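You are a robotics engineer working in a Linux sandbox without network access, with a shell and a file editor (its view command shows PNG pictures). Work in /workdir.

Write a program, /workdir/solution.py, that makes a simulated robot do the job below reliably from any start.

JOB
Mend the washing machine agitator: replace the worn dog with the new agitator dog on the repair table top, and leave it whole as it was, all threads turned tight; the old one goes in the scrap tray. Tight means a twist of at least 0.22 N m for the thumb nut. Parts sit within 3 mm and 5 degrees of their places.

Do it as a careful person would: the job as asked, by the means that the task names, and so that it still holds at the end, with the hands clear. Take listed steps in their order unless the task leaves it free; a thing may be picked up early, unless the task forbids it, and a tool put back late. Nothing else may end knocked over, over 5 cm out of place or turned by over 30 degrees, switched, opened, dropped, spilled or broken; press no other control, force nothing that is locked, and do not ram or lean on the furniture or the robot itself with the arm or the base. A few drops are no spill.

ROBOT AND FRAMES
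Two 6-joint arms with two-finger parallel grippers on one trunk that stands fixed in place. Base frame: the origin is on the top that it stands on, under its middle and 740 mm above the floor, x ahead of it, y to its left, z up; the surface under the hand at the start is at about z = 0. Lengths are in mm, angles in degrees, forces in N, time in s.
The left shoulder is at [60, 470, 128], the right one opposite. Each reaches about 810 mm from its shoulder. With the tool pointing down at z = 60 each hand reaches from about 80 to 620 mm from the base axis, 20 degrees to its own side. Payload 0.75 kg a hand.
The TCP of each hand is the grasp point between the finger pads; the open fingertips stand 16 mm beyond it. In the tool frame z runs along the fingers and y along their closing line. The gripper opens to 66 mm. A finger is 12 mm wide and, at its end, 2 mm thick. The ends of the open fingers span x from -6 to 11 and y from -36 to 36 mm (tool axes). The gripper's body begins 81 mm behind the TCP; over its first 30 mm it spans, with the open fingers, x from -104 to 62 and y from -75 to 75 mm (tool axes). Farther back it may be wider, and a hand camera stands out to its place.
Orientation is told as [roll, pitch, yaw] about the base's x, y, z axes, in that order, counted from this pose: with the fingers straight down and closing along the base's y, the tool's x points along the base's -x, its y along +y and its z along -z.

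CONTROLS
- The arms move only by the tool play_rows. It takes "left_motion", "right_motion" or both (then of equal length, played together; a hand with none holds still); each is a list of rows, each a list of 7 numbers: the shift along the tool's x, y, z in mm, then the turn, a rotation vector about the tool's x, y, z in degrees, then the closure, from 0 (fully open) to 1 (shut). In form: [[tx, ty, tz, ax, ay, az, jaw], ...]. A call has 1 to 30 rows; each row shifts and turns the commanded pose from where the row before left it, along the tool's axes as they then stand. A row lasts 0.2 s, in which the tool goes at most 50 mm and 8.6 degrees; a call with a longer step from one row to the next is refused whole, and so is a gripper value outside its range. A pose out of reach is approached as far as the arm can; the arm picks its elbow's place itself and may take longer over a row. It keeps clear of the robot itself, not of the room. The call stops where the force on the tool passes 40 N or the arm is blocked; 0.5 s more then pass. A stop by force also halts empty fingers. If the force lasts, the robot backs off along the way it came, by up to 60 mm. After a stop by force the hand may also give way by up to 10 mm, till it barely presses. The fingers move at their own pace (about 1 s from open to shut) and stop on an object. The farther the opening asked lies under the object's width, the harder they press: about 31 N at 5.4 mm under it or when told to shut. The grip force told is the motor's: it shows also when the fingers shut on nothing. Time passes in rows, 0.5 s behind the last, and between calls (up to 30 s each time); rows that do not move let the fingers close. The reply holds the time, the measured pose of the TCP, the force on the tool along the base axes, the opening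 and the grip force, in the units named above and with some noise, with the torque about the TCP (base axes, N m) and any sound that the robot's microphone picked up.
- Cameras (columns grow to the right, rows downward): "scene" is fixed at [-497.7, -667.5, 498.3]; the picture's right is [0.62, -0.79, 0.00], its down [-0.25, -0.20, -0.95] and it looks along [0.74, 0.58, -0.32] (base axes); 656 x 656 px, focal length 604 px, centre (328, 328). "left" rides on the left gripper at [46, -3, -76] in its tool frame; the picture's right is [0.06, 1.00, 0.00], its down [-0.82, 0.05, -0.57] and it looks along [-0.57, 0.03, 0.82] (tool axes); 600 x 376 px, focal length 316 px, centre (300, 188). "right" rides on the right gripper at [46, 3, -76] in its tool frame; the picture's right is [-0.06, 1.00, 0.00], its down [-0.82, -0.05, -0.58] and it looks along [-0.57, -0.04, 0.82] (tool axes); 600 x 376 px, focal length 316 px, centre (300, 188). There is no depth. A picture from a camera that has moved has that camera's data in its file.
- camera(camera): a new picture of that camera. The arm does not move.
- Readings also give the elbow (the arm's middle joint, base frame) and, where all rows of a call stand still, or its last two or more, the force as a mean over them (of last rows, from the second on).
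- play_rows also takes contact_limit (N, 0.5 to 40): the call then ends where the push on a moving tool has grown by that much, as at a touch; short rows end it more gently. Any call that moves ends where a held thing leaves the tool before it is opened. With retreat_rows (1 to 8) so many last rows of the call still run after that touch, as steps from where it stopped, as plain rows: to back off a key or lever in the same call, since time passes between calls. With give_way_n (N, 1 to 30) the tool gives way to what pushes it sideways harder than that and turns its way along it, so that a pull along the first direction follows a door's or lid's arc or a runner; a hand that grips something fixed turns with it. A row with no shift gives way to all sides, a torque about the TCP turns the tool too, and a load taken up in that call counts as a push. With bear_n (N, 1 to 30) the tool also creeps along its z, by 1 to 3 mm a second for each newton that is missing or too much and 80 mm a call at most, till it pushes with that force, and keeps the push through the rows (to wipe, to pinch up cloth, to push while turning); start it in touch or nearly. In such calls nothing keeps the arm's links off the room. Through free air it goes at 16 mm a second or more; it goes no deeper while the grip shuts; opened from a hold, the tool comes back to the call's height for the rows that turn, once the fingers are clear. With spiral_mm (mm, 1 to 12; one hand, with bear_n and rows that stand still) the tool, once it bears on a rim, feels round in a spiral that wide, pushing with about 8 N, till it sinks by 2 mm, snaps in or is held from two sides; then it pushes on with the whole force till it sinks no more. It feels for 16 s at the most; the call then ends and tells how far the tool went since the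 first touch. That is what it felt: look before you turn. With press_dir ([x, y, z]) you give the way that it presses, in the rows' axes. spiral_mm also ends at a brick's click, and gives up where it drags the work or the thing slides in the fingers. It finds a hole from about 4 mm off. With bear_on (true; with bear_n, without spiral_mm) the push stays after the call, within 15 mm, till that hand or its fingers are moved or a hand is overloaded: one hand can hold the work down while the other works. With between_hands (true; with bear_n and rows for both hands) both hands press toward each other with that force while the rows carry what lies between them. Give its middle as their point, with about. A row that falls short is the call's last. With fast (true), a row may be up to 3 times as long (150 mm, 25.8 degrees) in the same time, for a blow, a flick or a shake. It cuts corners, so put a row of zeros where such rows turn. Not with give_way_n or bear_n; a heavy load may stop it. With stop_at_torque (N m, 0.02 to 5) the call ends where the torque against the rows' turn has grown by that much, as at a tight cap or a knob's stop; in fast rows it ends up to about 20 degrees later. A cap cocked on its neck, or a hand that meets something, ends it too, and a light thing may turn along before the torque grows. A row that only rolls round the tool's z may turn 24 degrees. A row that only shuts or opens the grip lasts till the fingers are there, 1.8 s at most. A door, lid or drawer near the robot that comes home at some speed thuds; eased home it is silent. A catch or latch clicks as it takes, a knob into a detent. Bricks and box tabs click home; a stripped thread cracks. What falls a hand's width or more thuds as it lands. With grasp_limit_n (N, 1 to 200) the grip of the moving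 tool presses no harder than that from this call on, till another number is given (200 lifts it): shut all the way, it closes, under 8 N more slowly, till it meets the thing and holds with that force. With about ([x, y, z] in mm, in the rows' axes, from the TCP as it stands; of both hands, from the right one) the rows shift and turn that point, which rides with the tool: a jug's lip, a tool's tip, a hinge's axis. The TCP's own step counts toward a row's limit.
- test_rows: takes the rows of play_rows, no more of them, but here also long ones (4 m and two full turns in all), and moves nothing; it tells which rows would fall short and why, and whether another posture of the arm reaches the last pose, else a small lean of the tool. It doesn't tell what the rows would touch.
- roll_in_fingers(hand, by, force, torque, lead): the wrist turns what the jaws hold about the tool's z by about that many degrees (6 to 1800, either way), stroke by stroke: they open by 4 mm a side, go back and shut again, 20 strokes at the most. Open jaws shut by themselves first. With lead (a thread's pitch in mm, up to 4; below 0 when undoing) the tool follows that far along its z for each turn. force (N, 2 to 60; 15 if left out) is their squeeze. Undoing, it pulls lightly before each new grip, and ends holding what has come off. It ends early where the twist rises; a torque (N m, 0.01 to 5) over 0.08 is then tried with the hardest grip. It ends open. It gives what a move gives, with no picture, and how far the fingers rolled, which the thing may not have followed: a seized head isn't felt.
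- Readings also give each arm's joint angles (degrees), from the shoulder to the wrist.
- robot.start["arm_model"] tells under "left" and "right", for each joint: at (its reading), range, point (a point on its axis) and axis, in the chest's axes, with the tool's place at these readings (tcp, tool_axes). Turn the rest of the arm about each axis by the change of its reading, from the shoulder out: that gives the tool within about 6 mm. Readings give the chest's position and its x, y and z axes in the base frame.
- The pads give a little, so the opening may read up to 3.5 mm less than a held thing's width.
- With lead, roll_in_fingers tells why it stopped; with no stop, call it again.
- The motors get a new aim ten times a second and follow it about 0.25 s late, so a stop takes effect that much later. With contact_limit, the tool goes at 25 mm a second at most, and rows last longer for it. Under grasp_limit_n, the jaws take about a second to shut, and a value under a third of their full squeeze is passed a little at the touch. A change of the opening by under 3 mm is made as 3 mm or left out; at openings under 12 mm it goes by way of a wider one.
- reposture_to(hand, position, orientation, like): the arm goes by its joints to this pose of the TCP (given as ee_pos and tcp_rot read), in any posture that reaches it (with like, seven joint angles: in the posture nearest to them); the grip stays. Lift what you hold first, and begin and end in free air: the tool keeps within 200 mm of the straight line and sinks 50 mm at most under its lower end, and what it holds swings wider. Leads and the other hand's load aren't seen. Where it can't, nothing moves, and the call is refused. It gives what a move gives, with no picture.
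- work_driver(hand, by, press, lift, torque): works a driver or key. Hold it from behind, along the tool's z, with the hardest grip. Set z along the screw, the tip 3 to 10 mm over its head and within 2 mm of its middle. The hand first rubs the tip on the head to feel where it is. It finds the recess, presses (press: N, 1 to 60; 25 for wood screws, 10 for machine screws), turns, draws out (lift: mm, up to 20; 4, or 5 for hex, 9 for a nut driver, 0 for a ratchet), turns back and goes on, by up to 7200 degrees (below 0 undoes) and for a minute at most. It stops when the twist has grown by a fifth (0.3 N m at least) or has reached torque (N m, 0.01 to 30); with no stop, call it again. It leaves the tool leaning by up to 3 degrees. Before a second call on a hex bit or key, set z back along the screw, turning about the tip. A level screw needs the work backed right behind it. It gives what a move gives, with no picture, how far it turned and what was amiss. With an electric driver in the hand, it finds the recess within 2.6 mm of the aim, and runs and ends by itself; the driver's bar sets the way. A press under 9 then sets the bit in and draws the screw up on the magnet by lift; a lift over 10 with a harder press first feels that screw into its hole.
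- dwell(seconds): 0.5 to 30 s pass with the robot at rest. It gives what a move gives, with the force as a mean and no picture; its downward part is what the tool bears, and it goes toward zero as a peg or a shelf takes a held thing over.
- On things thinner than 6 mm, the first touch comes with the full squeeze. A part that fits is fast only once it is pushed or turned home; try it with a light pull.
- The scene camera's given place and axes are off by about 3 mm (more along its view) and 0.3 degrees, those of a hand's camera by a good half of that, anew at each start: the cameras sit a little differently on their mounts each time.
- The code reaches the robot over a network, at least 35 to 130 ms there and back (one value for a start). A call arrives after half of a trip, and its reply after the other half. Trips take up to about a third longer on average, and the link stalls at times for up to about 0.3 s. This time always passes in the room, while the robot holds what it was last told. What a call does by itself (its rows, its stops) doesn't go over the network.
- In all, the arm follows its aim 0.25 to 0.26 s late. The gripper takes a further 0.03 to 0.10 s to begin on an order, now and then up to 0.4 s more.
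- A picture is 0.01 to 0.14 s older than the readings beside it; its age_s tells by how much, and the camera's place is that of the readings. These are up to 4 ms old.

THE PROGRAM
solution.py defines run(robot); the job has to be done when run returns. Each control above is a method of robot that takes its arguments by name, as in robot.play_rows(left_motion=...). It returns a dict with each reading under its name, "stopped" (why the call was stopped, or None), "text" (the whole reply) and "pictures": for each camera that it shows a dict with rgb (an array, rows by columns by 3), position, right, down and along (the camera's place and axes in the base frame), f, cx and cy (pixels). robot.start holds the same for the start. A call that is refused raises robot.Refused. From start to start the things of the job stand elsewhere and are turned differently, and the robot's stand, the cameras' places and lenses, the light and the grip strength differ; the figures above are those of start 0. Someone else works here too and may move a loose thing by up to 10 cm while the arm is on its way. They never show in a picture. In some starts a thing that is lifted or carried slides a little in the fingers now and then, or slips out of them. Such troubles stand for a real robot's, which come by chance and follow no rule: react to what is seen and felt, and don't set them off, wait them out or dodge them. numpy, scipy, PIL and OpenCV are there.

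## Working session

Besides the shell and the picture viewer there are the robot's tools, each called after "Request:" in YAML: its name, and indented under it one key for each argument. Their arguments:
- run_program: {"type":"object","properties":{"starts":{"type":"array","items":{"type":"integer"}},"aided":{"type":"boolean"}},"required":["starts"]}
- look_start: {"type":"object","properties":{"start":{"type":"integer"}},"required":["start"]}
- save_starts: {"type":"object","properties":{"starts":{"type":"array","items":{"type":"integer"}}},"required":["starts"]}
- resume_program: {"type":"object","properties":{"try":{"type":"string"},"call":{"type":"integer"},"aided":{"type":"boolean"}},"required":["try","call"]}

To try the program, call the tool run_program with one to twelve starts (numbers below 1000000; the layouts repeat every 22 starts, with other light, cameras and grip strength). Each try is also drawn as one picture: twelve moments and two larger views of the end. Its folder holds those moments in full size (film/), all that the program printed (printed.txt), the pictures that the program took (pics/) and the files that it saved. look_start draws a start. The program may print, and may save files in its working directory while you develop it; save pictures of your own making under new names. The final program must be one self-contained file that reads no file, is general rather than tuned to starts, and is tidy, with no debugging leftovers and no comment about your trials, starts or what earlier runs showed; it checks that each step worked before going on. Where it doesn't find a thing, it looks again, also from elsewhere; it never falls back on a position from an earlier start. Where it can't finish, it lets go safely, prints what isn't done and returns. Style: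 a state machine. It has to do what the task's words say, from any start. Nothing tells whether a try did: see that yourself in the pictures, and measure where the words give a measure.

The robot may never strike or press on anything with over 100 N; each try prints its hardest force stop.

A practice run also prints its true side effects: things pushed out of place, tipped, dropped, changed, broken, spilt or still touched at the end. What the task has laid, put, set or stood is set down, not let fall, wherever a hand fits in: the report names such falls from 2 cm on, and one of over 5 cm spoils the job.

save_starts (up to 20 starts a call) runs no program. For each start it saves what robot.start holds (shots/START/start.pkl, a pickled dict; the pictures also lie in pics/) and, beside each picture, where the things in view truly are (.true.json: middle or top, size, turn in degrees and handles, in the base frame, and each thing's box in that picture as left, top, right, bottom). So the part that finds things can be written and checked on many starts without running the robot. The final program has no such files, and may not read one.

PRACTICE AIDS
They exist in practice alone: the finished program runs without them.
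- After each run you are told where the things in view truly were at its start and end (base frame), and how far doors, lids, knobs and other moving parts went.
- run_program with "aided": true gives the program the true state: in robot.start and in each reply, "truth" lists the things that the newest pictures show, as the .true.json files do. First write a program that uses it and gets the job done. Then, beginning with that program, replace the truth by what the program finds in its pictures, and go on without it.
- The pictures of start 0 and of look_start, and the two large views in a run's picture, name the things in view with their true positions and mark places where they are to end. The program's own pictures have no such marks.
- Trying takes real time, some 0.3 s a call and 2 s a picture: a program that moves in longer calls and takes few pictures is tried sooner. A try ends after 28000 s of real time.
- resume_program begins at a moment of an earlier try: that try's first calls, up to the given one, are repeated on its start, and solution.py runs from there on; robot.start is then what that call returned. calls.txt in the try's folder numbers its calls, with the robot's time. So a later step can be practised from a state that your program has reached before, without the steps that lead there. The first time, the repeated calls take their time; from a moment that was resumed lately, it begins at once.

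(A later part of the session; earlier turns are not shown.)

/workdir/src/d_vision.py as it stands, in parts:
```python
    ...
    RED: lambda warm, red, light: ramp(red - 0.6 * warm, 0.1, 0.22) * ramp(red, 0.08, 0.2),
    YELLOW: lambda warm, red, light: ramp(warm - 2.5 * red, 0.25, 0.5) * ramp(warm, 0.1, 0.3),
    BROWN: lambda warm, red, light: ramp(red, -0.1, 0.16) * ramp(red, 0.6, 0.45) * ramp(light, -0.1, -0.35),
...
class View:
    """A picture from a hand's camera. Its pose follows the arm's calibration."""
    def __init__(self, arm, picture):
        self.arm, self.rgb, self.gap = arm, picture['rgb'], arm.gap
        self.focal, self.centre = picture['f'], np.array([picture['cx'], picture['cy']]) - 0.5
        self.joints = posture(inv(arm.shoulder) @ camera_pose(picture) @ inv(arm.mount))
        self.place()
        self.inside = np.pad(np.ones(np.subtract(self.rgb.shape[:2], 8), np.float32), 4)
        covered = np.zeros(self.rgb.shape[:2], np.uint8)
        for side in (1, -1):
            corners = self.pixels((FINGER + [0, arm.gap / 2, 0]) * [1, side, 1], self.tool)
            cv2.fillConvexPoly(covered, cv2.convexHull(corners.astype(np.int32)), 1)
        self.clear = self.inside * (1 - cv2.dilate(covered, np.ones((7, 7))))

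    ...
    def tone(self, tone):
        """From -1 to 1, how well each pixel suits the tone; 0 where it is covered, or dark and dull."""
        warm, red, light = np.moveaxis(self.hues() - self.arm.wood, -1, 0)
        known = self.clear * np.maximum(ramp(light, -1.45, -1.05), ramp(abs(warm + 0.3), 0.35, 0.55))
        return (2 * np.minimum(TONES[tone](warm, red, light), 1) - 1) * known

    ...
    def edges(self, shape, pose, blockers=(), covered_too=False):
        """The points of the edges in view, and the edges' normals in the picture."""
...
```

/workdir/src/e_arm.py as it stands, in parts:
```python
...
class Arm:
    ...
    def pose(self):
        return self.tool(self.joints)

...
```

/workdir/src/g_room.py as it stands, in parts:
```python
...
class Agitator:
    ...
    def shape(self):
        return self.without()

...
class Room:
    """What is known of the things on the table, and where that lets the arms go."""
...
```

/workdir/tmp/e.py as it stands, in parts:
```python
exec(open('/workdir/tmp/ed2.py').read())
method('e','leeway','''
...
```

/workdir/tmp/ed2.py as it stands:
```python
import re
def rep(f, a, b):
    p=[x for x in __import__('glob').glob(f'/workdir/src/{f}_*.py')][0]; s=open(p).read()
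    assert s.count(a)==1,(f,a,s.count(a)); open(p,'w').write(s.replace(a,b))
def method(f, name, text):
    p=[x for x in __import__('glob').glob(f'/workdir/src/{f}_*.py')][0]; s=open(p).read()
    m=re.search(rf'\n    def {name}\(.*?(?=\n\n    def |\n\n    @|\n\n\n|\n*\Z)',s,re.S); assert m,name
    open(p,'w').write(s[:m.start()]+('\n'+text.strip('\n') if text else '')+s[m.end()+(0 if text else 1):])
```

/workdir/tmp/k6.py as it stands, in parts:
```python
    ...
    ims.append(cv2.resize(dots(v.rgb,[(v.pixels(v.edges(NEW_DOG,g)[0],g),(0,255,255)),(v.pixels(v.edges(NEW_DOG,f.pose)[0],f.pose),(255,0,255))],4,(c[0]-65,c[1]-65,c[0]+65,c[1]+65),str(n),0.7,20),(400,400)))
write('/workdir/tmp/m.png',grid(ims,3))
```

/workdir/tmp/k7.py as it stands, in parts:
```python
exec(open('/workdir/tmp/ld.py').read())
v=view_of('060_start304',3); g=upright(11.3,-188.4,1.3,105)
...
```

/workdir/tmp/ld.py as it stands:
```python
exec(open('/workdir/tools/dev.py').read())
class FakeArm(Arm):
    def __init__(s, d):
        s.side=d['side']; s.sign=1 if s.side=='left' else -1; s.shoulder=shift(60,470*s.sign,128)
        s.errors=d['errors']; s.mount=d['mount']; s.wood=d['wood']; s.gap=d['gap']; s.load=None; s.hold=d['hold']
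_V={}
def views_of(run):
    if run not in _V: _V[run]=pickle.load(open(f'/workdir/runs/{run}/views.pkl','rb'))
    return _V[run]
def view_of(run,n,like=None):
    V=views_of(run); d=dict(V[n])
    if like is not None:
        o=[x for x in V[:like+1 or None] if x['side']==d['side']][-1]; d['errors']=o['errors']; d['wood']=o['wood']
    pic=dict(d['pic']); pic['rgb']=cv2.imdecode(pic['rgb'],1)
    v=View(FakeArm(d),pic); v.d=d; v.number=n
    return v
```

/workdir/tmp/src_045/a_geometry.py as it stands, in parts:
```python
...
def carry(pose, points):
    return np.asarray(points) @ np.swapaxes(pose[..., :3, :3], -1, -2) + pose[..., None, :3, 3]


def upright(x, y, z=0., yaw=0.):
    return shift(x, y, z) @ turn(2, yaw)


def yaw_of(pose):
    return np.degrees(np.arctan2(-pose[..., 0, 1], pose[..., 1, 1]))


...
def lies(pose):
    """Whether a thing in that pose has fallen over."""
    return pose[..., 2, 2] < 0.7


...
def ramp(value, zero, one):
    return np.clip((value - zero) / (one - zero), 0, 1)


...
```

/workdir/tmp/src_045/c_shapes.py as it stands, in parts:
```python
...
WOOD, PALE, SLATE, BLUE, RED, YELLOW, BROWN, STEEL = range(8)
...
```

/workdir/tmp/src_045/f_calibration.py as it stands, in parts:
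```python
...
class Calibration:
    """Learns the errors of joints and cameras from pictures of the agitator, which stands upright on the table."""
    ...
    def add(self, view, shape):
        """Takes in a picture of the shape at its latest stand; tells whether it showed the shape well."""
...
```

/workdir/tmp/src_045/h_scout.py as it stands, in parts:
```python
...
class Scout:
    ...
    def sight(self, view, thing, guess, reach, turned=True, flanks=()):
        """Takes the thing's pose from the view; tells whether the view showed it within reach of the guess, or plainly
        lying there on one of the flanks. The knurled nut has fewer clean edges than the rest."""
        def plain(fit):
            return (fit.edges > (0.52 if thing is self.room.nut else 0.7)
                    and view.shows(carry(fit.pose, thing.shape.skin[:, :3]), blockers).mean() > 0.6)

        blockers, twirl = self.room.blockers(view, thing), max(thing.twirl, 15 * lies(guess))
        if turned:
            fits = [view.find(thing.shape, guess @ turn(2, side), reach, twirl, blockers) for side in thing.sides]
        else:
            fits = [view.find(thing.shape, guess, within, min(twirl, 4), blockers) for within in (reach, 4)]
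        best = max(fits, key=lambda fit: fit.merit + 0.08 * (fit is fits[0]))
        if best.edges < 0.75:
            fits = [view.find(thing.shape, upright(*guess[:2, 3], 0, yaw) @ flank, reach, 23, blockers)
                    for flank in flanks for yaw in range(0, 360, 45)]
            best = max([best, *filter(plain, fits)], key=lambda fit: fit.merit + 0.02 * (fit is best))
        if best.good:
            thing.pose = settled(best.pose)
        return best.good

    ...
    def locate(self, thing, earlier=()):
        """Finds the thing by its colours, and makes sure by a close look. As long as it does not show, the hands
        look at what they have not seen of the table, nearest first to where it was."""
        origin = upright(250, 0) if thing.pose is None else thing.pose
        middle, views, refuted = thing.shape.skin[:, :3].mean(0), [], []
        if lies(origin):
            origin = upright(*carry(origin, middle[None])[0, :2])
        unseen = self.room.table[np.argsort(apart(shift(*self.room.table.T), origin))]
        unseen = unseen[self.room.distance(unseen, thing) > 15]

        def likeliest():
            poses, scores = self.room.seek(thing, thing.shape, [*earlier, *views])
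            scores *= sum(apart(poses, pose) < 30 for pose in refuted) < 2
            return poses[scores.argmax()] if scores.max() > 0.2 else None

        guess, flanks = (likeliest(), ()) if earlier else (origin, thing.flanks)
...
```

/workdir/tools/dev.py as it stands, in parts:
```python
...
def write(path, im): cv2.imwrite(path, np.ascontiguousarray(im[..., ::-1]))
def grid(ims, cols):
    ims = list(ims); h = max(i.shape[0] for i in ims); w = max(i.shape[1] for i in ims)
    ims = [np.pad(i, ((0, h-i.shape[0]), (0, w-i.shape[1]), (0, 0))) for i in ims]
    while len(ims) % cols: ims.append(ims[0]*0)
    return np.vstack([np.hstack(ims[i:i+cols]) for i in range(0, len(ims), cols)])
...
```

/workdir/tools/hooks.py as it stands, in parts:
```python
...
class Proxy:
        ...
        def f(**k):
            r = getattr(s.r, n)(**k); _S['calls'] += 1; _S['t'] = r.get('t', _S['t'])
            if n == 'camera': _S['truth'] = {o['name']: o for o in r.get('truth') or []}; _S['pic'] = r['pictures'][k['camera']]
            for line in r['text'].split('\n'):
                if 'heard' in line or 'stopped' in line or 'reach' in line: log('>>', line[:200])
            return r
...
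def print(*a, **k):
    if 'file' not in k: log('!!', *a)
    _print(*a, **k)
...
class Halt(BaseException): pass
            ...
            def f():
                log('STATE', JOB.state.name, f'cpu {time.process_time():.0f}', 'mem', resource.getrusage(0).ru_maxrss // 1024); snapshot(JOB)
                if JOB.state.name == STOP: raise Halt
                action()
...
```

```bash
cd /workdir; cat > tmp/e1.py <<'E'
exec(open('/workdir/tmp/ed2.py').read())
rep('d','ramp(warm - 2.5 * red, 0.25, 0.5) * ramp(warm, 0.1, 0.3)','ramp(warm - 2.5 * red, 0.2, 0.38) * ramp(warm, 0.05, 0.22)')
rep('d','''        self.inside = np.pad(np.ones(np.subtract(self.rgb.shape[:2], 8), np.float32), 4)
''','''        burnt = cv2.erode(cv2.blur(self.rgb.min(2), (3, 3)), np.ones((3, 3))) > 244  # such white shows nothing
        self.inside = np.pad(np.float32(~burnt[4:-4, 4:-4]), 4)
''')
rep('h','for within in (reach, 4)]','for within in (4, reach)]')
rep('h','''        origin = upright(250, 0) if thing.pose is None else thing.pose
        middle, views, refuted = thing.shape.skin[:, :3].mean(0), [], []
        if lies(origin):
            origin = upright(*carry(origin, middle[None])[0, :2])
''','''        origin = upright(250, 0) if thing.pose is None else thing.pose
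        middle, views, refuted = thing.shape.skin[:, :3].mean(0), [], []
        origin = upright(*carry(origin, middle[None])[0, :2], 0, yaw_of(origin))
''')
E
python3 tmp/e1.py; cat > tmp/k8.py <<'E'
exec(open('/workdir/tmp/ld.py').read())
run='054_start300'; R=Room(); sh=R.agitator.shape; ims=[]
for n in (0,1,3,4,5,16,17,18,19,20,21,22,23,24,25):
    v=view_of(run,n,25); C=Calibration([v.arm, FakeArm(dict(v.d,side='right'))]); C.stands=[upright(93,214)]
    fits=[]; ref=View.refine
    def rf(s,*a,**k): f=ref(s,*a,**k); fits.append(f); return f
    View.refine=rf; C.solve=lambda:None; ok=C.add(v,sh); View.refine=ref
    print(n,ok,len(v.edges(sh,C.stands[0])[0]),[(round(f.edges,2),round(float(f.colour),2),None if f.pose is None else f.pose[:3,3].round()) for f in fits])
print(v.arm.wood)
for n in (3,4,17):
    v=view_of(run,n,25); ims+=[v.rgb[::-1,::-1],np.dstack([(v.tone(t)*127+128) for t in (WOOD,PALE,BLUE)]).astype('uint8')[::-1,::-1]]
write('/workdir/tmp/m.png',grid(ims,2))
E
python3 tmp/k8.py
```

```text
0 False 371 [(np.float64(0.56), -0.11, array([ -9., 237., -35.])), (np.float64(0.61), -0.24, array([ 91., 214.,  -5.]))]
1 False 153 []
3 False 352 [(np.float64(0.57), -0.03, array([ 94., 207., -41.])), (np.float64(0.59), -0.09, array([ 93., 215.,   1.]))]
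4 False 795 [(np.float64(0.55), -0.09, array([ 90., 207., -19.])), (np.float64(0.7), -0.26, array([ 93., 212.,  -1.]))]
5 False 655 [(np.float64(0.49), -0.1, array([ 82., 212., -25.])), (np.float64(0.63), -0.29, array([ 91., 210.,  -1.]))]
16 True 550 [(np.float64(0.78), 0.14, array([ 94., 214.,   1.])), (np.float64(0.78), 0.14, array([ 94., 214.,   1.]))]
17 True 616 [(np.float64(0.58), 0.3, array([ 83., 200., -14.])), (np.float64(0.75), -0.02, array([ 91., 214.,   0.]))]
18 False 502 [(np.float64(0.5), 0.11, array([ 70., 212., -12.])), (np.float64(0.6), -0.21, array([ 93., 213.,  -0.]))]
19 True 324 [(np.float64(0.56), 0.48, array([ 81., 221., -25.])), (np.float64(0.94), 0.28, array([ 93., 214.,  -1.]))]
20 True 559 [(np.float64(0.81), 0.0, array([ 90., 216.,   1.])), (np.float64(0.81), 0.0, array([ 90., 216.,   1.]))]
21 True 559 [(np.float64(0.48), 0.37, array([ 94., 193., -11.])), (np.float64(0.78), 0.09, array([ 91., 214.,   1.]))]
22 False 632 [(np.float64(0.6), 0.04, array([ 61., 220.,  -2.])), (np.float64(0.67), -0.31, array([ 91., 213.,  -1.]))]
23 True 550 [(np.float64(0.78), 0.14, array([ 94., 214.,   1.])), (np.float64(0.78), 0.14, array([ 94., 214.,   1.]))]
24 True 337 [(np.float64(0.94), 0.41, array([ 94., 215.,  -0.])), (np.float64(0.94), 0.41, array([ 94., 215.,  -0.]))]
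25 False 520 [(np.float64(0.52), -0.09, array([ 73., 218.,  -7.])), (np.float64(0.53), -0.12, array([ 85., 216.,  -3.]))]
[0.13 0.   5.56]
```

View /workdir/tmp/m.png

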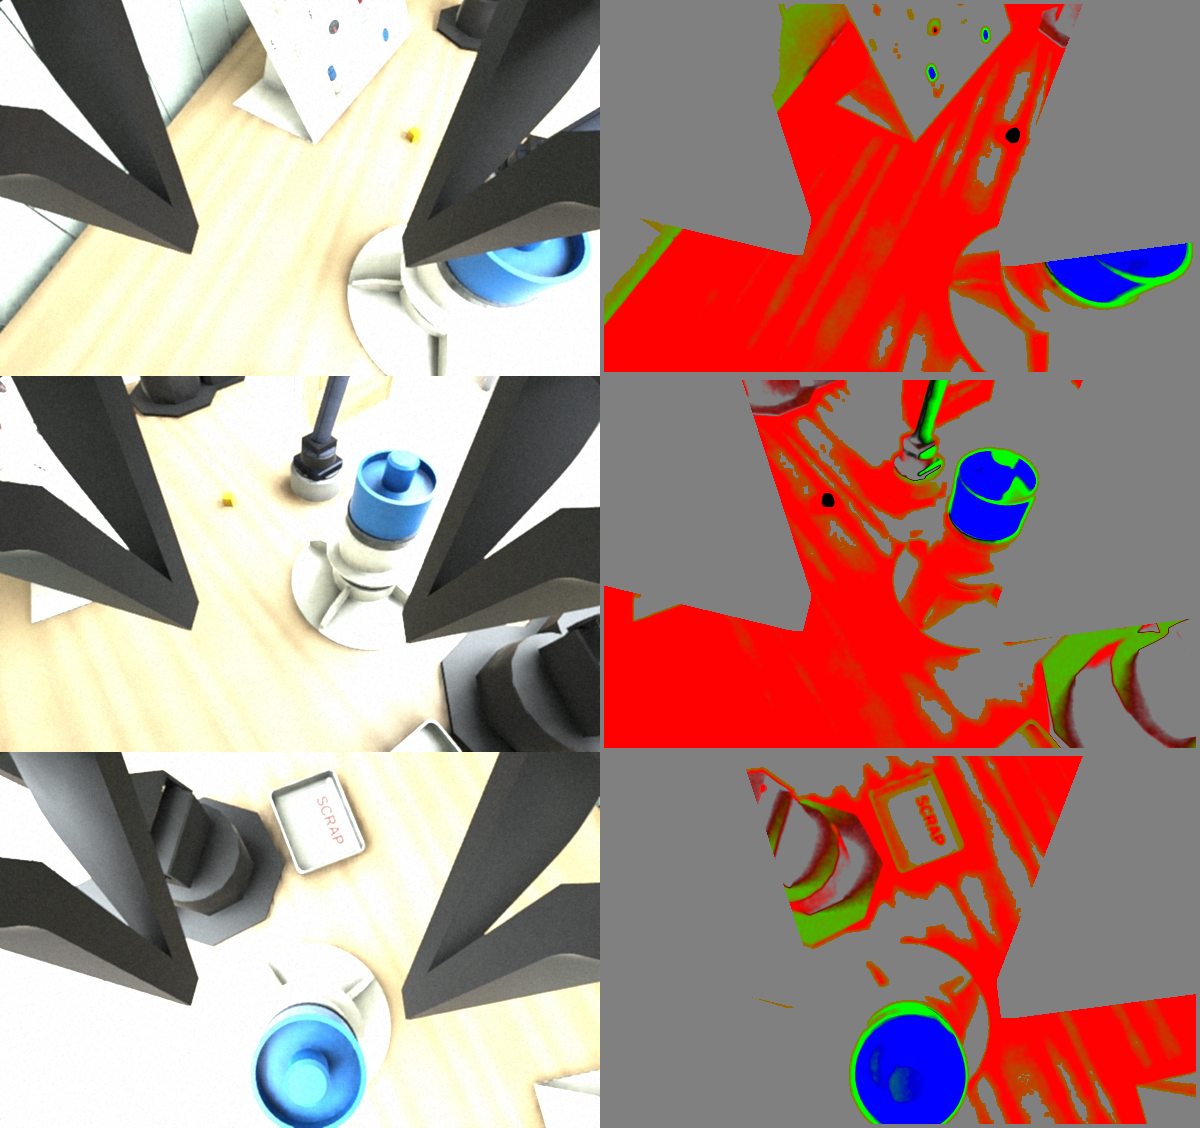

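```bash
cd /workdir && ls && wc -l src/*.py && cat tools/mk.sh && cat tmp/res.py && ls runs | tail -15
```

```text
__pycache__
pics
runs
shots
solution.py
src
start0
tmp
tools
  130 src/a_geometry.py
   43 src/b_kinematics.py
  143 src/c_shapes.py
  200 src/d_vision.py
  208 src/e_arm.py
   57 src/f_calibration.py
  427 src/g_room.py
  166 src/h_scout.py
  237 src/i_fitter.py
  222 src/j_job.py
 1833 total
#!/bin/bash
# usage: mk.sh [extra files]
cd /workdir; python3 - "$@" <<'PY'
import glob,sys
parts=[open(f).read().strip('\n') for f in sorted(glob.glob('src/[a-z]_*.py'))+sys.argv[1:]]
open('solution.py','w').write('\n\n\n'.join(parts)+'\n')
PY
python3 -m py_compile solution.py && wc -l solution.py
RESUME = ('054_start304', 404); STOP = 'SLEEVE_ON'
052_start9
053_start8
054_start300
054_start301
054_start302
054_start303
054_start304
054_start305
054_start306
054_start307
054_start308
054_start309
054_start310
054_start311
060_start304
```

```bash
cd /workdir && cat src/a_geometry.py src/b_kinematics.py src/c_shapes.py
```

```text
"""Replace the worn dog of a washing machine agitator.

The arms calibrate themselves on the agitator, slide it to where a hand can work straight down on it, take it
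apart, change the dog, put it together and slide it back. Lengths are in mm and angles in degrees.
"""
import collections
import contextlib
import copy
import enum
import functools
import itertools
import re

import cv2
import numpy as np
from scipy.optimize import least_squares
from scipy.spatial import cKDTree
from scipy.spatial.transform import Rotation

inv, norm = np.linalg.inv, np.linalg.norm


class Failure(Exception):
    """The job cannot go on."""


class Blocked(Failure):
    """An arm cannot get where it is to go."""


class Lost(Failure):
    """A thing is not where it should be."""

    def __init__(self, thing, trouble):
        super().__init__(f'the {thing.name} {trouble}')
        self.thing = thing


# ---------------------------------------------------------------- poses (4 x 4 matrices, or stacks of them)

def shift(x=0., y=0., z=0.):
    place = np.stack(np.broadcast_arrays(x, y, z), -1)
    pose = np.zeros(place.shape[:-1] + (4, 4)) + np.eye(4)
    pose[..., :3, 3] = place
    return pose


def turn(axis, angle):
    angle, i, j = np.radians(angle), (axis + 1) % 3, (axis + 2) % 3
    pose = np.zeros(np.shape(angle) + (4, 4)) + np.eye(4)
    pose[..., i, i] = pose[..., j, j] = np.cos(angle)
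    pose[..., j, i], pose[..., i, j] = np.sin(angle), -np.sin(angle)
    return pose


def twist(step):
    """The pose made of a shift and a rotation vector."""
    step = np.array(step, float)
    pose = shift(step[..., 0], step[..., 1], step[..., 2])
    pose[..., :3, :3] = Rotation.from_rotvec(step[..., 3:], degrees=True).as_matrix()
    return pose


def untwist(pose):
    return np.concatenate([pose[..., :3, 3], Rotation.from_matrix(pose[..., :3, :3]).as_rotvec(degrees=True)], -1)


def nudge(pose, step):
    """The pose shifted along the base axes and turned about its own origin."""
    moved = twist(step) @ pose
    moved[..., :3, 3] = pose[:3, 3] + np.asarray(step)[..., :3]
    return moved


def offset(pose, origin):
    """The step that nudges origin onto pose."""
    return np.concatenate([(pose - origin)[..., :3, 3], untwist(pose @ inv(origin))[..., 3:]], -1)


def carry(pose, points):
    return np.asarray(points) @ np.swapaxes(pose[..., :3, :3], -1, -2) + pose[..., None, :3, 3]


def upright(x, y, z=0., yaw=0.):
    return shift(x, y, z) @ turn(2, yaw)


def yaw_of(pose):
    return np.degrees(np.arctan2(-pose[..., 0, 1], pose[..., 1, 1]))


def tilt_of(pose):
    return np.degrees(np.arccos(np.clip(pose[..., 2, 2], -1, 1)))


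def lies(pose):
    """Whether a thing in that pose has fallen over."""
    return pose[..., 2, 2] < 0.7


def settled(pose):
    """The pose of a thing at rest: unless it has fallen over, it stands straight."""
    return pose if lies(pose) else upright(*pose[:3, 3], yaw_of(pose))


def apart(pose, other):
    return norm(pose[..., :2, 3] - other[..., :2, 3], axis=-1)


def ramp(value, zero, one):
    return np.clip((value - zero) / (one - zero), 0, 1)


def lattice(*axes):
    """All combinations of the values on the axes, one to a row."""
    return np.stack(np.meshgrid(*axes, indexing='ij'), -1).reshape(-1, len(axes)).astype(float)


def span(reach, step):
    return np.arange(-int(reach / step), int(reach / step) + 1) * step


def spread(rows, count):
    """At most count of the rows, evenly picked."""
    return rows[np.linspace(0, len(rows) - 1, min(len(rows), count)).astype(int)]


def shifts(across, step, up=0., rise=1.):
    """A grid of steps without a turn."""
    return lattice(span(across, step), span(across, step), span(up, rise), [0], [0], [0])
# ---------------------------------------------------------------- arm kinematics, counted from the shoulder

UPPER_ARM, FOREARM, HAND = np.array([59.5, 0, 300]), 300., 199.7
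DOWN = np.diag([-1., 1, -1, 1])


def links(joints):
    """The poses of elbow, wrist and tool."""
    q = np.moveaxis(np.asarray(joints), -1, 0)
    elbow = turn(2, q[0]) @ turn(1, q[1]) @ shift(*UPPER_ARM) @ turn(1, q[2])
    wrist = elbow @ shift(z=FOREARM) @ turn(2, q[3]) @ turn(1, q[4])
    return elbow, wrist, wrist @ turn(2, q[5]) @ shift(z=HAND)


def posture(tool):
    """The joint angles, elbow up, for a pose of the tool; not a number where it is out of reach."""
    wrist = tool[..., :3, 3] - HAND * tool[..., :3, 2]
    upper, reach = norm(UPPER_ARM), norm(wrist, axis=-1)
    slope = np.arctan2(np.hypot(wrist[..., 0], wrist[..., 1]), wrist[..., 2])
    with np.errstate(invalid='ignore'):
        at_shoulder = np.arccos((upper ** 2 + reach ** 2 - FOREARM ** 2) / (2 * upper * reach))
        at_wrist = np.arccos((FOREARM ** 2 + reach ** 2 - upper ** 2) / (2 * FOREARM * reach))
    q1 = np.arctan2(wrist[..., 1], wrist[..., 0])
    q2 = slope - at_shoulder - np.arctan2(UPPER_ARM[0], UPPER_ARM[2])
    rest = turn(1, -np.degrees(slope + at_wrist)) @ turn(2, -np.degrees(q1)) @ tool
    q4 = np.arctan2(rest[..., 1, 2], rest[..., 0, 2])
    q5 = np.arccos(np.clip(rest[..., 2, 2], -1, 1))
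    q6 = np.arctan2(rest[..., 2, 1], -rest[..., 2, 0])
    return np.degrees(np.stack([q1, q2, slope + at_wrist - q2, q4, q5, q6], -1))


def weight(joints):
    """The torque (N m) of the arm's own weight on each joint."""
    elbow, wrist, tool = links(joints)
    at_elbow, at_wrist = elbow[..., :3, 3], wrist[..., :3, 3]
    hand = 0.7 * ((tool @ [-8, 0, -105, 1])[..., :3] - at_wrist) + 5.64 * wrist[..., :3, 2]
    forearm = hand + 1.32 * (at_wrist - at_elbow)
    loads = [(elbow, 1, forearm + 2.14 * at_elbow), (elbow, 1, forearm), (elbow, 2, hand), (wrist, 1, hand),
             (tool, 2, hand)]
    torques = [9.81e-3 * np.cross(lever, link[..., :3, axis])[..., 2] for link, axis, lever in loads]
    return np.stack([np.zeros_like(torques[0]), *torques], -1)


# ---------------------------------------------------------------- shapes of the parts

WOOD, PALE, SLATE, BLUE, RED, YELLOW, BROWN, STEEL = range(8)


class Shape:
    """What a camera sees of a thing: points on its edges (with their directions), points on its skin (with their
    colours), and the rings (inner and outer radius, bottom, top) and boxes that hide what lies behind them."""

    def __init__(self, edges=(), skin=(), rings=(), boxes=()):
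        self.edges, self.skin = np.reshape(edges, (-1, 6)), np.reshape(skin, (-1, 4))
        self.rings, self.boxes = np.reshape(rings, (-1, 4)), list(boxes)

    def __add__(self, other):
        return Shape(np.r_[self.edges, other.edges], np.r_[self.skin, other.skin], np.r_[self.rings, other.rings],
                     self.boxes + other.boxes)

    def at(self, pose):
        """The shape moved within its assembly; rings stay on the axis."""
        edges = np.c_[carry(pose, self.edges[:, :3]), self.edges[:, 3:] @ pose[:3, :3].T]
        return Shape(edges, np.c_[carry(pose, self.skin[:, :3]), self.skin[:, 3]],
                     self.rings + np.array([0, 0, 1, 1]) * pose[2, 3],
                     [(inward @ inv(pose), low, high) for inward, low, high in self.boxes])

    def hides(self, points, eye, skin=0.5):
        ray = eye - points + 1e-6
        hidden = np.zeros(len(points), bool)
        nearest = -(points[:, :2] * ray[:, :2]).sum(1) / (ray[:, :2] ** 2).sum(1)

        def radius(t):
            return norm(points[:, :2] + t[:, None] * ray[:, :2], axis=1)

        for inner, outer, bottom, top in self.rings:
            enter, leave = np.sort(np.clip(([[bottom + skin], [top - skin]] - points[:, 2]) / ray[:, 2], 0, 1), 0)
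            hidden |= ((leave > enter) & (radius(np.clip(nearest, enter, leave)) < outer - skin)
                       & (np.maximum(radius(enter), radius(leave)) > inner + skin))
        for inward, low, high in self.boxes:
            ends = (np.array([low + skin, high - skin])[:, None] - carry(inward, points)) / (ray @ inward[:3, :3].T)
            hidden |= ends.max(0).min(1).clip(None, 1) > ends.min(0).max(1).clip(0)
        return hidden

    def distance(self, points):
        """How far the points lie outside the rings and boxes."""
        radius, z = np.hypot(points[..., 0], points[..., 1]), points[..., 2]
        gaps = [np.stack([radius - outer, z - top, bottom - 10 - z]) for _, outer, bottom, top in self.rings]
        for inward, low, high in self.boxes:
            inside = carry(inward, points)
            gaps.append(np.moveaxis(np.maximum(low - inside, inside - high), -1, 0))
        return np.min([norm(gap.clip(0), axis=0) + gap.max(0).clip(None, 0) for gap in gaps], 0)

    def outline(self, eye):
        """The edges, with the lines along which the eye grazes the round sides."""
        edges, bearing = [self.edges], np.arctan2(eye[1], eye[0])
        for _, radius, bottom, top in self.rings:
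            if top - bottom > 10 and norm(eye[:2]) > 1.2 * radius:
                for angle in bearing + np.array([-1, 1]) * np.arccos(radius / norm(eye[:2])):
                    x, y = radius * np.cos(angle), radius * np.sin(angle)
                    edges.append(lines((x, y, bottom), (x, y, top), step=3).edges)
        return np.vstack(edges)


def circle(radius, z, step=2.5):
    angle = np.linspace(0, 2 * np.pi, int(np.clip(2 * np.pi * radius / step, 16, 160)), endpoint=False)
    cos, sin = np.cos(angle), np.sin(angle)
    return np.c_[radius * cos, radius * sin, z + 0 * cos, -sin, cos, 0 * cos]


def lines(*corners, step=1.5):
    edges = []
    for start, end in zip(np.array(corners[:-1], float), np.array(corners[1:], float)):
        length = norm(end - start)
        count = int(np.clip(round(length / step), 1, 20))
        edges += [[*(start + (end - start) * (i + 0.5) / count), *(end - start) / length] for i in range(count)]
    return Shape(edges)


def painted(tone, points):
    return Shape(skin=np.c_[points[:, :3], np.full(len(points), tone)])


def lathe(tone, rings, circles):
    """A round part: its solid rings, and the circles (radius, height) that show as edges."""
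    skin = []
    for inner, outer, bottom, top in rings:
        rim = min(2., (outer - inner) / 2)
        skin += [circle(radius, top, 12) for radius in (inner + rim, outer - rim)]
        skin += [circle(outer, z, 12) for z in np.arange(bottom + 3, top - 2, 12)]
    return Shape(np.vstack([circle(*c) for c in circles]), rings=rings) + painted(tone, np.vstack(skin))


def block(x, y, bottom, top):
    """A solid box between the bounds on x and y."""
    return Shape(boxes=[(np.eye(4), np.array([x[0], y[0], bottom]), np.array([x[1], y[1], top]))])


def frame(x, y, z):
    """The edges of a level rectangle."""
    return lines(*[(x[i], y[j], z) for i, j in ((0, 0), (1, 0), (1, 1), (0, 1), (0, 0))])


def dog(tone, tooth):
    """Its three teeth point along x."""
    teeth = [corner for y in (-9, -3, 3) for corner in ((5.7, y), (5.7 + tooth, y + 5))]
    skin = lattice(np.linspace(-6.9, 5.6, 5), np.linspace(-8.9, 8.9, 6), np.linspace(1, 21.9, 6))
    return sum([lines(*[(x, y, 22) for x, y in [(-7, -9), *teeth, (5.7, 9), (-7, 9), (-7, -9)]]),
                frame((-7, 5.7), (-9, 9), 0), block((5.7, 4.7 + tooth), (-9, 9), 7.5, 9.5),
                *[lines((x, y, 7.5), (x, y, 22), step=2.5) for x, y in teeth[1:]],
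                *[lines((-7, y, 0), (-7, y, 22), step=2.5) for y in (-9, 9)]],
               block((-7, 5.7), (-9, 9), 0, 22) + painted(tone, skin))


def fourfold(shape):
    return sum((shape.at(turn(2, angle)) for angle in (90, 180, 270)), shape)


CUP = lathe(BLUE, [(38, 42, 0, 51.5), (0, 38, 20, 41.4), (0, 15.2, 41.4, 70), (0, 12, 70, 73)],
            [(42, 51.4), (38, 51.8), (15.2, 69.9), (12.1, 73), (15.2, 41.4), (42, 0)])
NUT = lathe(RED, [(4.1, 16.5, 3, 18), (4.1, 8.8, 0, 3)],
            [(16.5, 17.7), (4.1, 17.8), (16.5, 3), (8.8, 3), (8.8, 0), (4.1, 0)])
RETAINER = lathe(SLATE, [(4.4, 45, 0, 5.2), (32.9, 37.1, 5.2, 12), (4.4, 20.1, 5.2, 20)],
                 [(45, 5.2), (32.9, 12.7), (37.1, 11.2), (20.1, 20), (4.35, 20)])
SLEEVE = lathe(PALE, [(15.8, 24, 81, 96), (15.8, 45, 70, 80.5), (41, 45, 0, 70)],
               [(24, 96), (15.8, 96), (43, 81.6), (45, 79.3), (45, 0)])
NEW_DOG, WORN_DOG = dog(YELLOW, 4.3), dog(BROWN, 1.3)
BASE = lathe(PALE, [(0, 110, 0, 6), (0, 47, 6, 55), (40, 48, 55, 60), (0, 40.4, 60, 107)],
             [(110, 6), (110, 0), (48, 60), (48, 55)])
STUD = Shape(rings=[(0, 5.5, 112, 156), (0, 4, 156, 189), (0, 3, 189, 210)])
DISC = lathe(SLATE, [(0, 38.4, 107, 112)], [(38.4, 112)])
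POCKET = (lines((8, -9.9, 5.7), (-8, -9.9, 5.7), (-8, 9.9, 5.7), (8, 9.9, 5.7))
          + lines((8, -12.6, 5.7), (-10.7, -12.6, 5.7), (-10.7, 12.6, 5.7), (8, 12.6, 5.7))
          + frame((8, 10.4), (-10, 10), 4))
POCKETS = upright(0, 0, 112, np.arange(4) * 90) @ shift(27.35)
CARRIER = sum((NEW_DOG.at(pocket) for pocket in POCKETS[1:]), DISC + STUD + fourfold(POCKET.at(POCKETS[0])))
TRAY = (frame((-64.7, 64.7), (-49.7, 49.7), 21) + frame((-62, 62), (-47, 47), 21.5) + block((-58, 58), (-43, 43), 0, 3)
        + painted(STEEL, lattice(span(48, 12), span(33, 11), [4]))
        + painted(WOOD, np.vstack([lattice(span(60, 20), [-75, 75], [0]), lattice([-90, 90], span(40, 20), [0])])))
BOARD = (frame((-210, 210), (0, 295), 0) + block((-210, 210), (0, 295), -60, 0)
         + painted(PALE, lattice(span(195, 39), np.linspace(12, 280, 8), [0])))
LEAFLET = (BOARD.at(shift(y=-96) @ turn(0, 64))
           + painted(WOOD, lattice(span(200, 40), [-112, -135], [0]))
           + painted(WOOD, lattice([-260, -230, 230, 260], [-90, -60, -30], [0])))
FIXTURES = [(Shape(rings=[(0, 48, 0, 75)]) + block((-22, 22), (-22, 22), 0, 900).at(shift(z=70) @ turn(1, -17)),
             shift()), *[(Shape(rings=[(0, 105, 0, 25), (0, 70, 0, 90)]), shift(60, y)) for y in (-470, 470)]]
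```

```bash
cd /workdir && cat src/d_vision.py
```

```text
# ---------------------------------------------------------------- finding shapes in pictures

class Fit(collections.namedtuple('Fit', 'pose edges colour information', defaults=(None, 0., -1., None))):
    """With the share of the edges that were found, the colours' agreement, and the information on the pose."""

    @property
    def good(self):
        return self.edges > 0.4 and self.edges + max(self.colour, -0.2) > 0.6

    @property
    def merit(self):
        return self.edges + self.colour / 4


# How well a pixel suits each tone, from its warmth, redness and lightness beyond those of the table top.
TONES = {
    WOOD: lambda warm, red, light: ramp(warm, -0.26, -0.02) * ramp(warm, 0.45, 0.3) * ramp(red, 0.22, 0.14),
    PALE: lambda warm, red, light: ramp(warm, -0.02, -0.26) * ramp(warm, -0.65, -0.45) * ramp(light, -1.1, -0.7),
    SLATE: lambda warm, red, light: ramp(warm, -0.25, -0.4) * ramp(warm, -1.2, -0.9) * ramp(light, 0.1, -0.15),
    BLUE: lambda warm, red, light: ramp(warm, -0.45, -0.7),
    RED: lambda warm, red, light: ramp(red - 0.6 * warm, 0.1, 0.22) * ramp(red, 0.08, 0.2),
    YELLOW: lambda warm, red, light: ramp(warm - 2.5 * red, 0.2, 0.38) * ramp(warm, 0.05, 0.22),
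    BROWN: lambda warm, red, light: ramp(red, -0.1, 0.16) * ramp(red, 0.6, 0.45) * ramp(light, -0.1, -0.35),
    STEEL: lambda warm, red, light: ramp(warm, -0.02, -0.26) * ramp(warm, -0.7, -0.5) + ramp(red, 0.15, 0.3)}


class View:
    """A picture from a hand's camera. Its pose follows the arm's calibration."""

    def __init__(self, arm, picture):
        self.arm, self.rgb, self.gap = arm, picture['rgb'], arm.gap
        self.focal, self.centre = picture['f'], np.array([picture['cx'], picture['cy']]) - 0.5
        self.joints = posture(inv(arm.shoulder) @ camera_pose(picture) @ inv(arm.mount))
        self.place()
        burnt = cv2.erode(cv2.blur(self.rgb.min(2), (3, 3)), np.ones((3, 3))) > 244  # such white shows nothing
        self.inside = np.pad(np.float32(~burnt[4:-4, 4:-4]), 4)
        covered = np.zeros(self.rgb.shape[:2], np.uint8)
        for side in (1, -1):
            corners = self.pixels((FINGER + [0, arm.gap / 2, 0]) * [1, side, 1], self.tool)
            cv2.fillConvexPoly(covered, cv2.convexHull(corners.astype(np.int32)), 1)
        self.clear = self.inside * (1 - cv2.dilate(covered, np.ones((7, 7))))

    def place(self):
        self.tool = self.arm.tool(self.joints)
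        self.pose = self.tool @ self.arm.eye

    def pixels(self, points, pose=np.eye(4)):
        seen = carry(inv(self.pose) @ pose, points)
        return seen[..., :2] / np.maximum(seen[..., 2:], 1) * self.focal + self.centre

    @staticmethod
    def sample(image, pixels, method=cv2.INTER_LINEAR):
        pixels = np.clip(pixels, -9, 2000).astype(np.float32)
        return cv2.remap(image, pixels[..., 0], pixels[..., 1], method)

    def eye(self, pose):
        return (inv(pose) @ self.pose)[:3, 3]

    def grain(self, shape, pose):
        """The length of a pixel at the shape."""
        return norm(self.eye(pose) - shape.skin[:, :3].mean(0)) / self.focal

    @functools.lru_cache(2)
    def hues(self):
        red, green, blue = np.moveaxis(np.log(cv2.GaussianBlur(self.rgb.astype(np.float32), (0, 0), 1) + 6), -1, 0)
        return np.stack([red - blue, red - green, green], -1)

    @functools.lru_cache(8)
    def tone(self, tone):
        """From -1 to 1, how well each pixel suits the tone; 0 where it is covered, or dark and dull."""
        warm, red, light = np.moveaxis(self.hues() - self.arm.wood, -1, 0)
        known = self.clear * np.maximum(ramp(light, -1.45, -1.05), ramp(abs(warm + 0.3), 0.35, 0.55))
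        return (2 * np.minimum(TONES[tone](warm, red, light), 1) - 1) * known

    @functools.lru_cache(4)
    def slopes(self, blur):
        """The products of the picture's slopes across and down."""
        if blur:
            return cv2.GaussianBlur(self.slopes(0), (0, 0), blur)
        level = cv2.GaussianBlur(np.sqrt(self.rgb.astype(np.float32) + 4) * 16, (0, 0), 0.7)
        level = 0.55 * level + 0.45 * level.mean(2, keepdims=True)
        across, down = (cv2.Scharr(level, -1, *order) / 32 for order in ((1, 0), (0, 1)))
        return np.stack([(across * across).mean(2), (across * down).mean(2), (down * down).mean(2)], -1)

    def contrast(self, pixels, normals, blur=0):
        """How steeply the picture changes along the normals, from 0 to 1."""
        method = cv2.INTER_LINEAR if blur else cv2.INTER_CUBIC
        xx, xy, yy = np.moveaxis(self.sample(self.slopes(blur), pixels, method), -1, 0)
        x, y = normals[..., 0], normals[..., 1]
        slope = np.sqrt(np.maximum(xx * x * x + 2 * xy * x * y + yy * y * y, 0))
        return slope / (slope + 4 * (1 + blur) ** 0.5)

    def open_to(self, points, pose, blockers):
        """Which of the points no other shape hides."""
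        seen = np.ones(len(points), bool)
        for shape, place in blockers:
            seen &= ~shape.hides(carry(inv(place) @ pose, points), self.eye(place), -0.5)
        return seen

    def edges(self, shape, pose, blockers=(), covered_too=False):
        """The points of the edges in view, and the edges' normals in the picture."""
        eye = self.eye(pose)
        edges = shape.outline(eye)
        pixels = self.pixels(edges[:, :3], pose)
        along = self.pixels(edges[:, :3] + edges[:, 3:], pose) - pixels
        seen = self.open_to(edges[:, :3], pose, blockers) & ~shape.hides(edges[:, :3], eye)
        between_fingers = abs(carry(inv(self.tool) @ pose, edges[:, :3])[:, 1]) < self.gap / 2 + 1.5
        seen &= covered_too | (self.sample(self.clear + self.inside, pixels[None])[0] > 1.9 - between_fingers)
        normals = along[:, ::-1] * [1, -1] / (norm(along, axis=1, keepdims=True) + 1e-9)
        return edges[seen, :3], normals[seen]

    def colour(self, shape, poses, like=None, blockers=(), mask=1):
        """For each pose, from -1 to 1, how well the skin's colours agree; what cannot be seen counts 0.
        Only that skin counts which faces the camera at the pose like."""
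        skin, total = shape.skin, np.zeros(len(poses))
        if like is not None:
            skin = skin[~shape.hides(skin[:, :3], self.eye(like)) & self.open_to(skin[:, :3], like, blockers)]
        tones, counts = np.unique(skin[:, 3], return_counts=True)
        for tone, share in zip(tones, counts ** 0.5 / sum(counts ** 0.5)):
            points = spread(skin[skin[:, 3] == tone, :3], 1 + int(120 * share))
            for first in range(0, len(poses), 4000):
                part = slice(first, first + 4000)
                total[part] += share * self.sample(self.tone(tone) * mask, self.pixels(points, poses[part])).mean(1)
        return total

    def scores(self, shape, poses, like, blur, blockers=()):
        """For each pose, how well edges and colours agree with the picture."""
        points, normals = (spread(rows, 240) for rows in self.edges(shape, like, blockers, covered_too=True))
        score = 0.15 * self.colour(shape, poses, like, blockers)
        for first in range(0, len(poses) if len(points) else 0, 4000):
            part = slice(first, first + 4000)
            pixels = self.pixels(points, poses[part])
            clear = self.sample(self.clear, pixels)
            score[part] += ((self.contrast(pixels, normals, blur) - 0.2) * clear).sum(1) / np.sqrt(
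                len(points) * np.maximum(clear.sum(1), 1))
        return score

    def search(self, shape, pose, steps, blur, blockers=(), yaws=(0,)):
        """The best of the poses that the turns and the steps lead to; the least turn if in doubt."""
        starts = nudge(pose, np.outer(yaws, np.eye(6)[5]))
        scores = np.array([self.scores(shape, nudge(start, steps), start, blur, blockers) - abs(yaw) / 3000
                           for start, yaw in zip(starts, yaws)])
        start, step = np.unravel_index(scores.argmax(), scores.shape)
        return nudge(starts[start], steps[step])

    def measure(self, pixels, normals, window):
        """How far along each normal the nearest clear edge lies, and its merit (0 where there is none)."""
        walk = span(window + 1, 0.5)
        profile = self.contrast(pixels[:, None] + normals[:, None] * walk[:, None], normals[:, None])
        before, here, after, walk = profile[:, :-2], profile[:, 1:-1], profile[:, 2:], walk[1:-1]
        merit = here * ((here >= before) & (here > after) & (here > 0.22)) * np.exp(-(walk / window) ** 2 / 2)
        peak = np.arange(len(pixels)), merit.argmax(1)
        bend = np.minimum(before - 2 * here + after, -1e-6)[peak]
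        return walk[peak[1]] + np.clip((before - after)[peak] / bend / 4, -0.5, 0.5), merit[peak]

    def refine(self, shape, pose, expected, slack, blockers=(), windows=(3, 2.5, 2, 1.5, 1.5), axes=np.eye(4)):
        """Draws the edges onto the picture's. slack is how far, along and about the axes, the pose may lie from the
        expected one."""
        prior = np.kron(np.eye(2), axes[:3, :3]) / slack
        prior = prior @ prior.T
        for window in windows:
            points, normals = self.edges(shape, pose, blockers)
            if len(points) < 25:
                return Fit()
            pixels = self.pixels(points, pose)
            miss, merit = self.measure(pixels, normals, window)
            rates = ((self.pixels(points, nudge(pose, np.eye(6) * 0.01)) - pixels) * normals).sum(2).T / 0.01
            step = np.zeros(6)
            for _ in range(4):
                trust = merit / (1 + ((miss - rates @ step) / (window / 3)) ** 2) * 400 / max(len(points), 100)
                information = rates.T @ (rates * trust[:, None])
                step = np.linalg.solve(information + prior, rates.T @ (trust * miss) - prior @ offset(pose, expected))
            pose = nudge(pose, step)
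        found = np.mean((merit > 0) & (abs(miss - rates @ step) < 0.9))
        return Fit(pose, found, self.colour(shape, pose[None], pose, blockers)[0], information)

    def find(self, shape, pose, reach, twirl, blockers):
        """Fits a shape that rests within reach of the pose, turned by twirl at most. Seen from the side, it may also
        be higher or lower than it should; fallen over, it may slope as well."""
        grain, height, eye = self.grain(shape, pose), pose[2, 3], (self.pose - pose)[:3, 3]
        step, sideways = max(reach / 6, 2 * grain), ramp(eye[2] / norm(eye), 0.6, 0.4)
        steps, slope = shifts(reach, step, 12 * sideways, step), 0.2 + lies(pose) * np.ptp(shape.skin[:, 2]) / 20
        pose = self.search(shape, pose, steps, step / grain / 2, blockers, span(twirl, 7.5))
        while step > 1.5 * grain:
            step, twirl = step / 2, min(twirl, 4)
            pose = self.search(shape, pose, shifts(3 * step, step, 2, 2), step / grain / 2, blockers, span(twirl, 2))
        expected = shift(z=height - pose[2, 3]) @ pose
        return self.refine(shape, pose, expected, (10, 10, 0.8 + slope + 5 * sideways, slope, slope, 0.1 + twirl),
                           blockers)

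    def backed(self, table):
        """Which pixels have the table behind them."""
        rows, columns = np.indices(self.clear.shape)
        rays = np.dstack([(np.dstack([columns, rows]) - self.centre) / self.focal, 0 * rows + 1]) @ self.pose[:3, :3].T
        ends = self.pose[:3, 3] - rays * self.pose[2, 3] / np.minimum(rays[..., 2:], -1e-6)
        return ((ends > table.min(0) - 10) & (ends < table.max(0) + 10)).all(-1)

    def shows(self, points, blockers):
        """Which of the points lie in the picture, with nothing in front of them."""
        return self.open_to(points, shift(), blockers) & (self.sample(self.clear, self.pixels(points)[None])[0] > 0.9)
```

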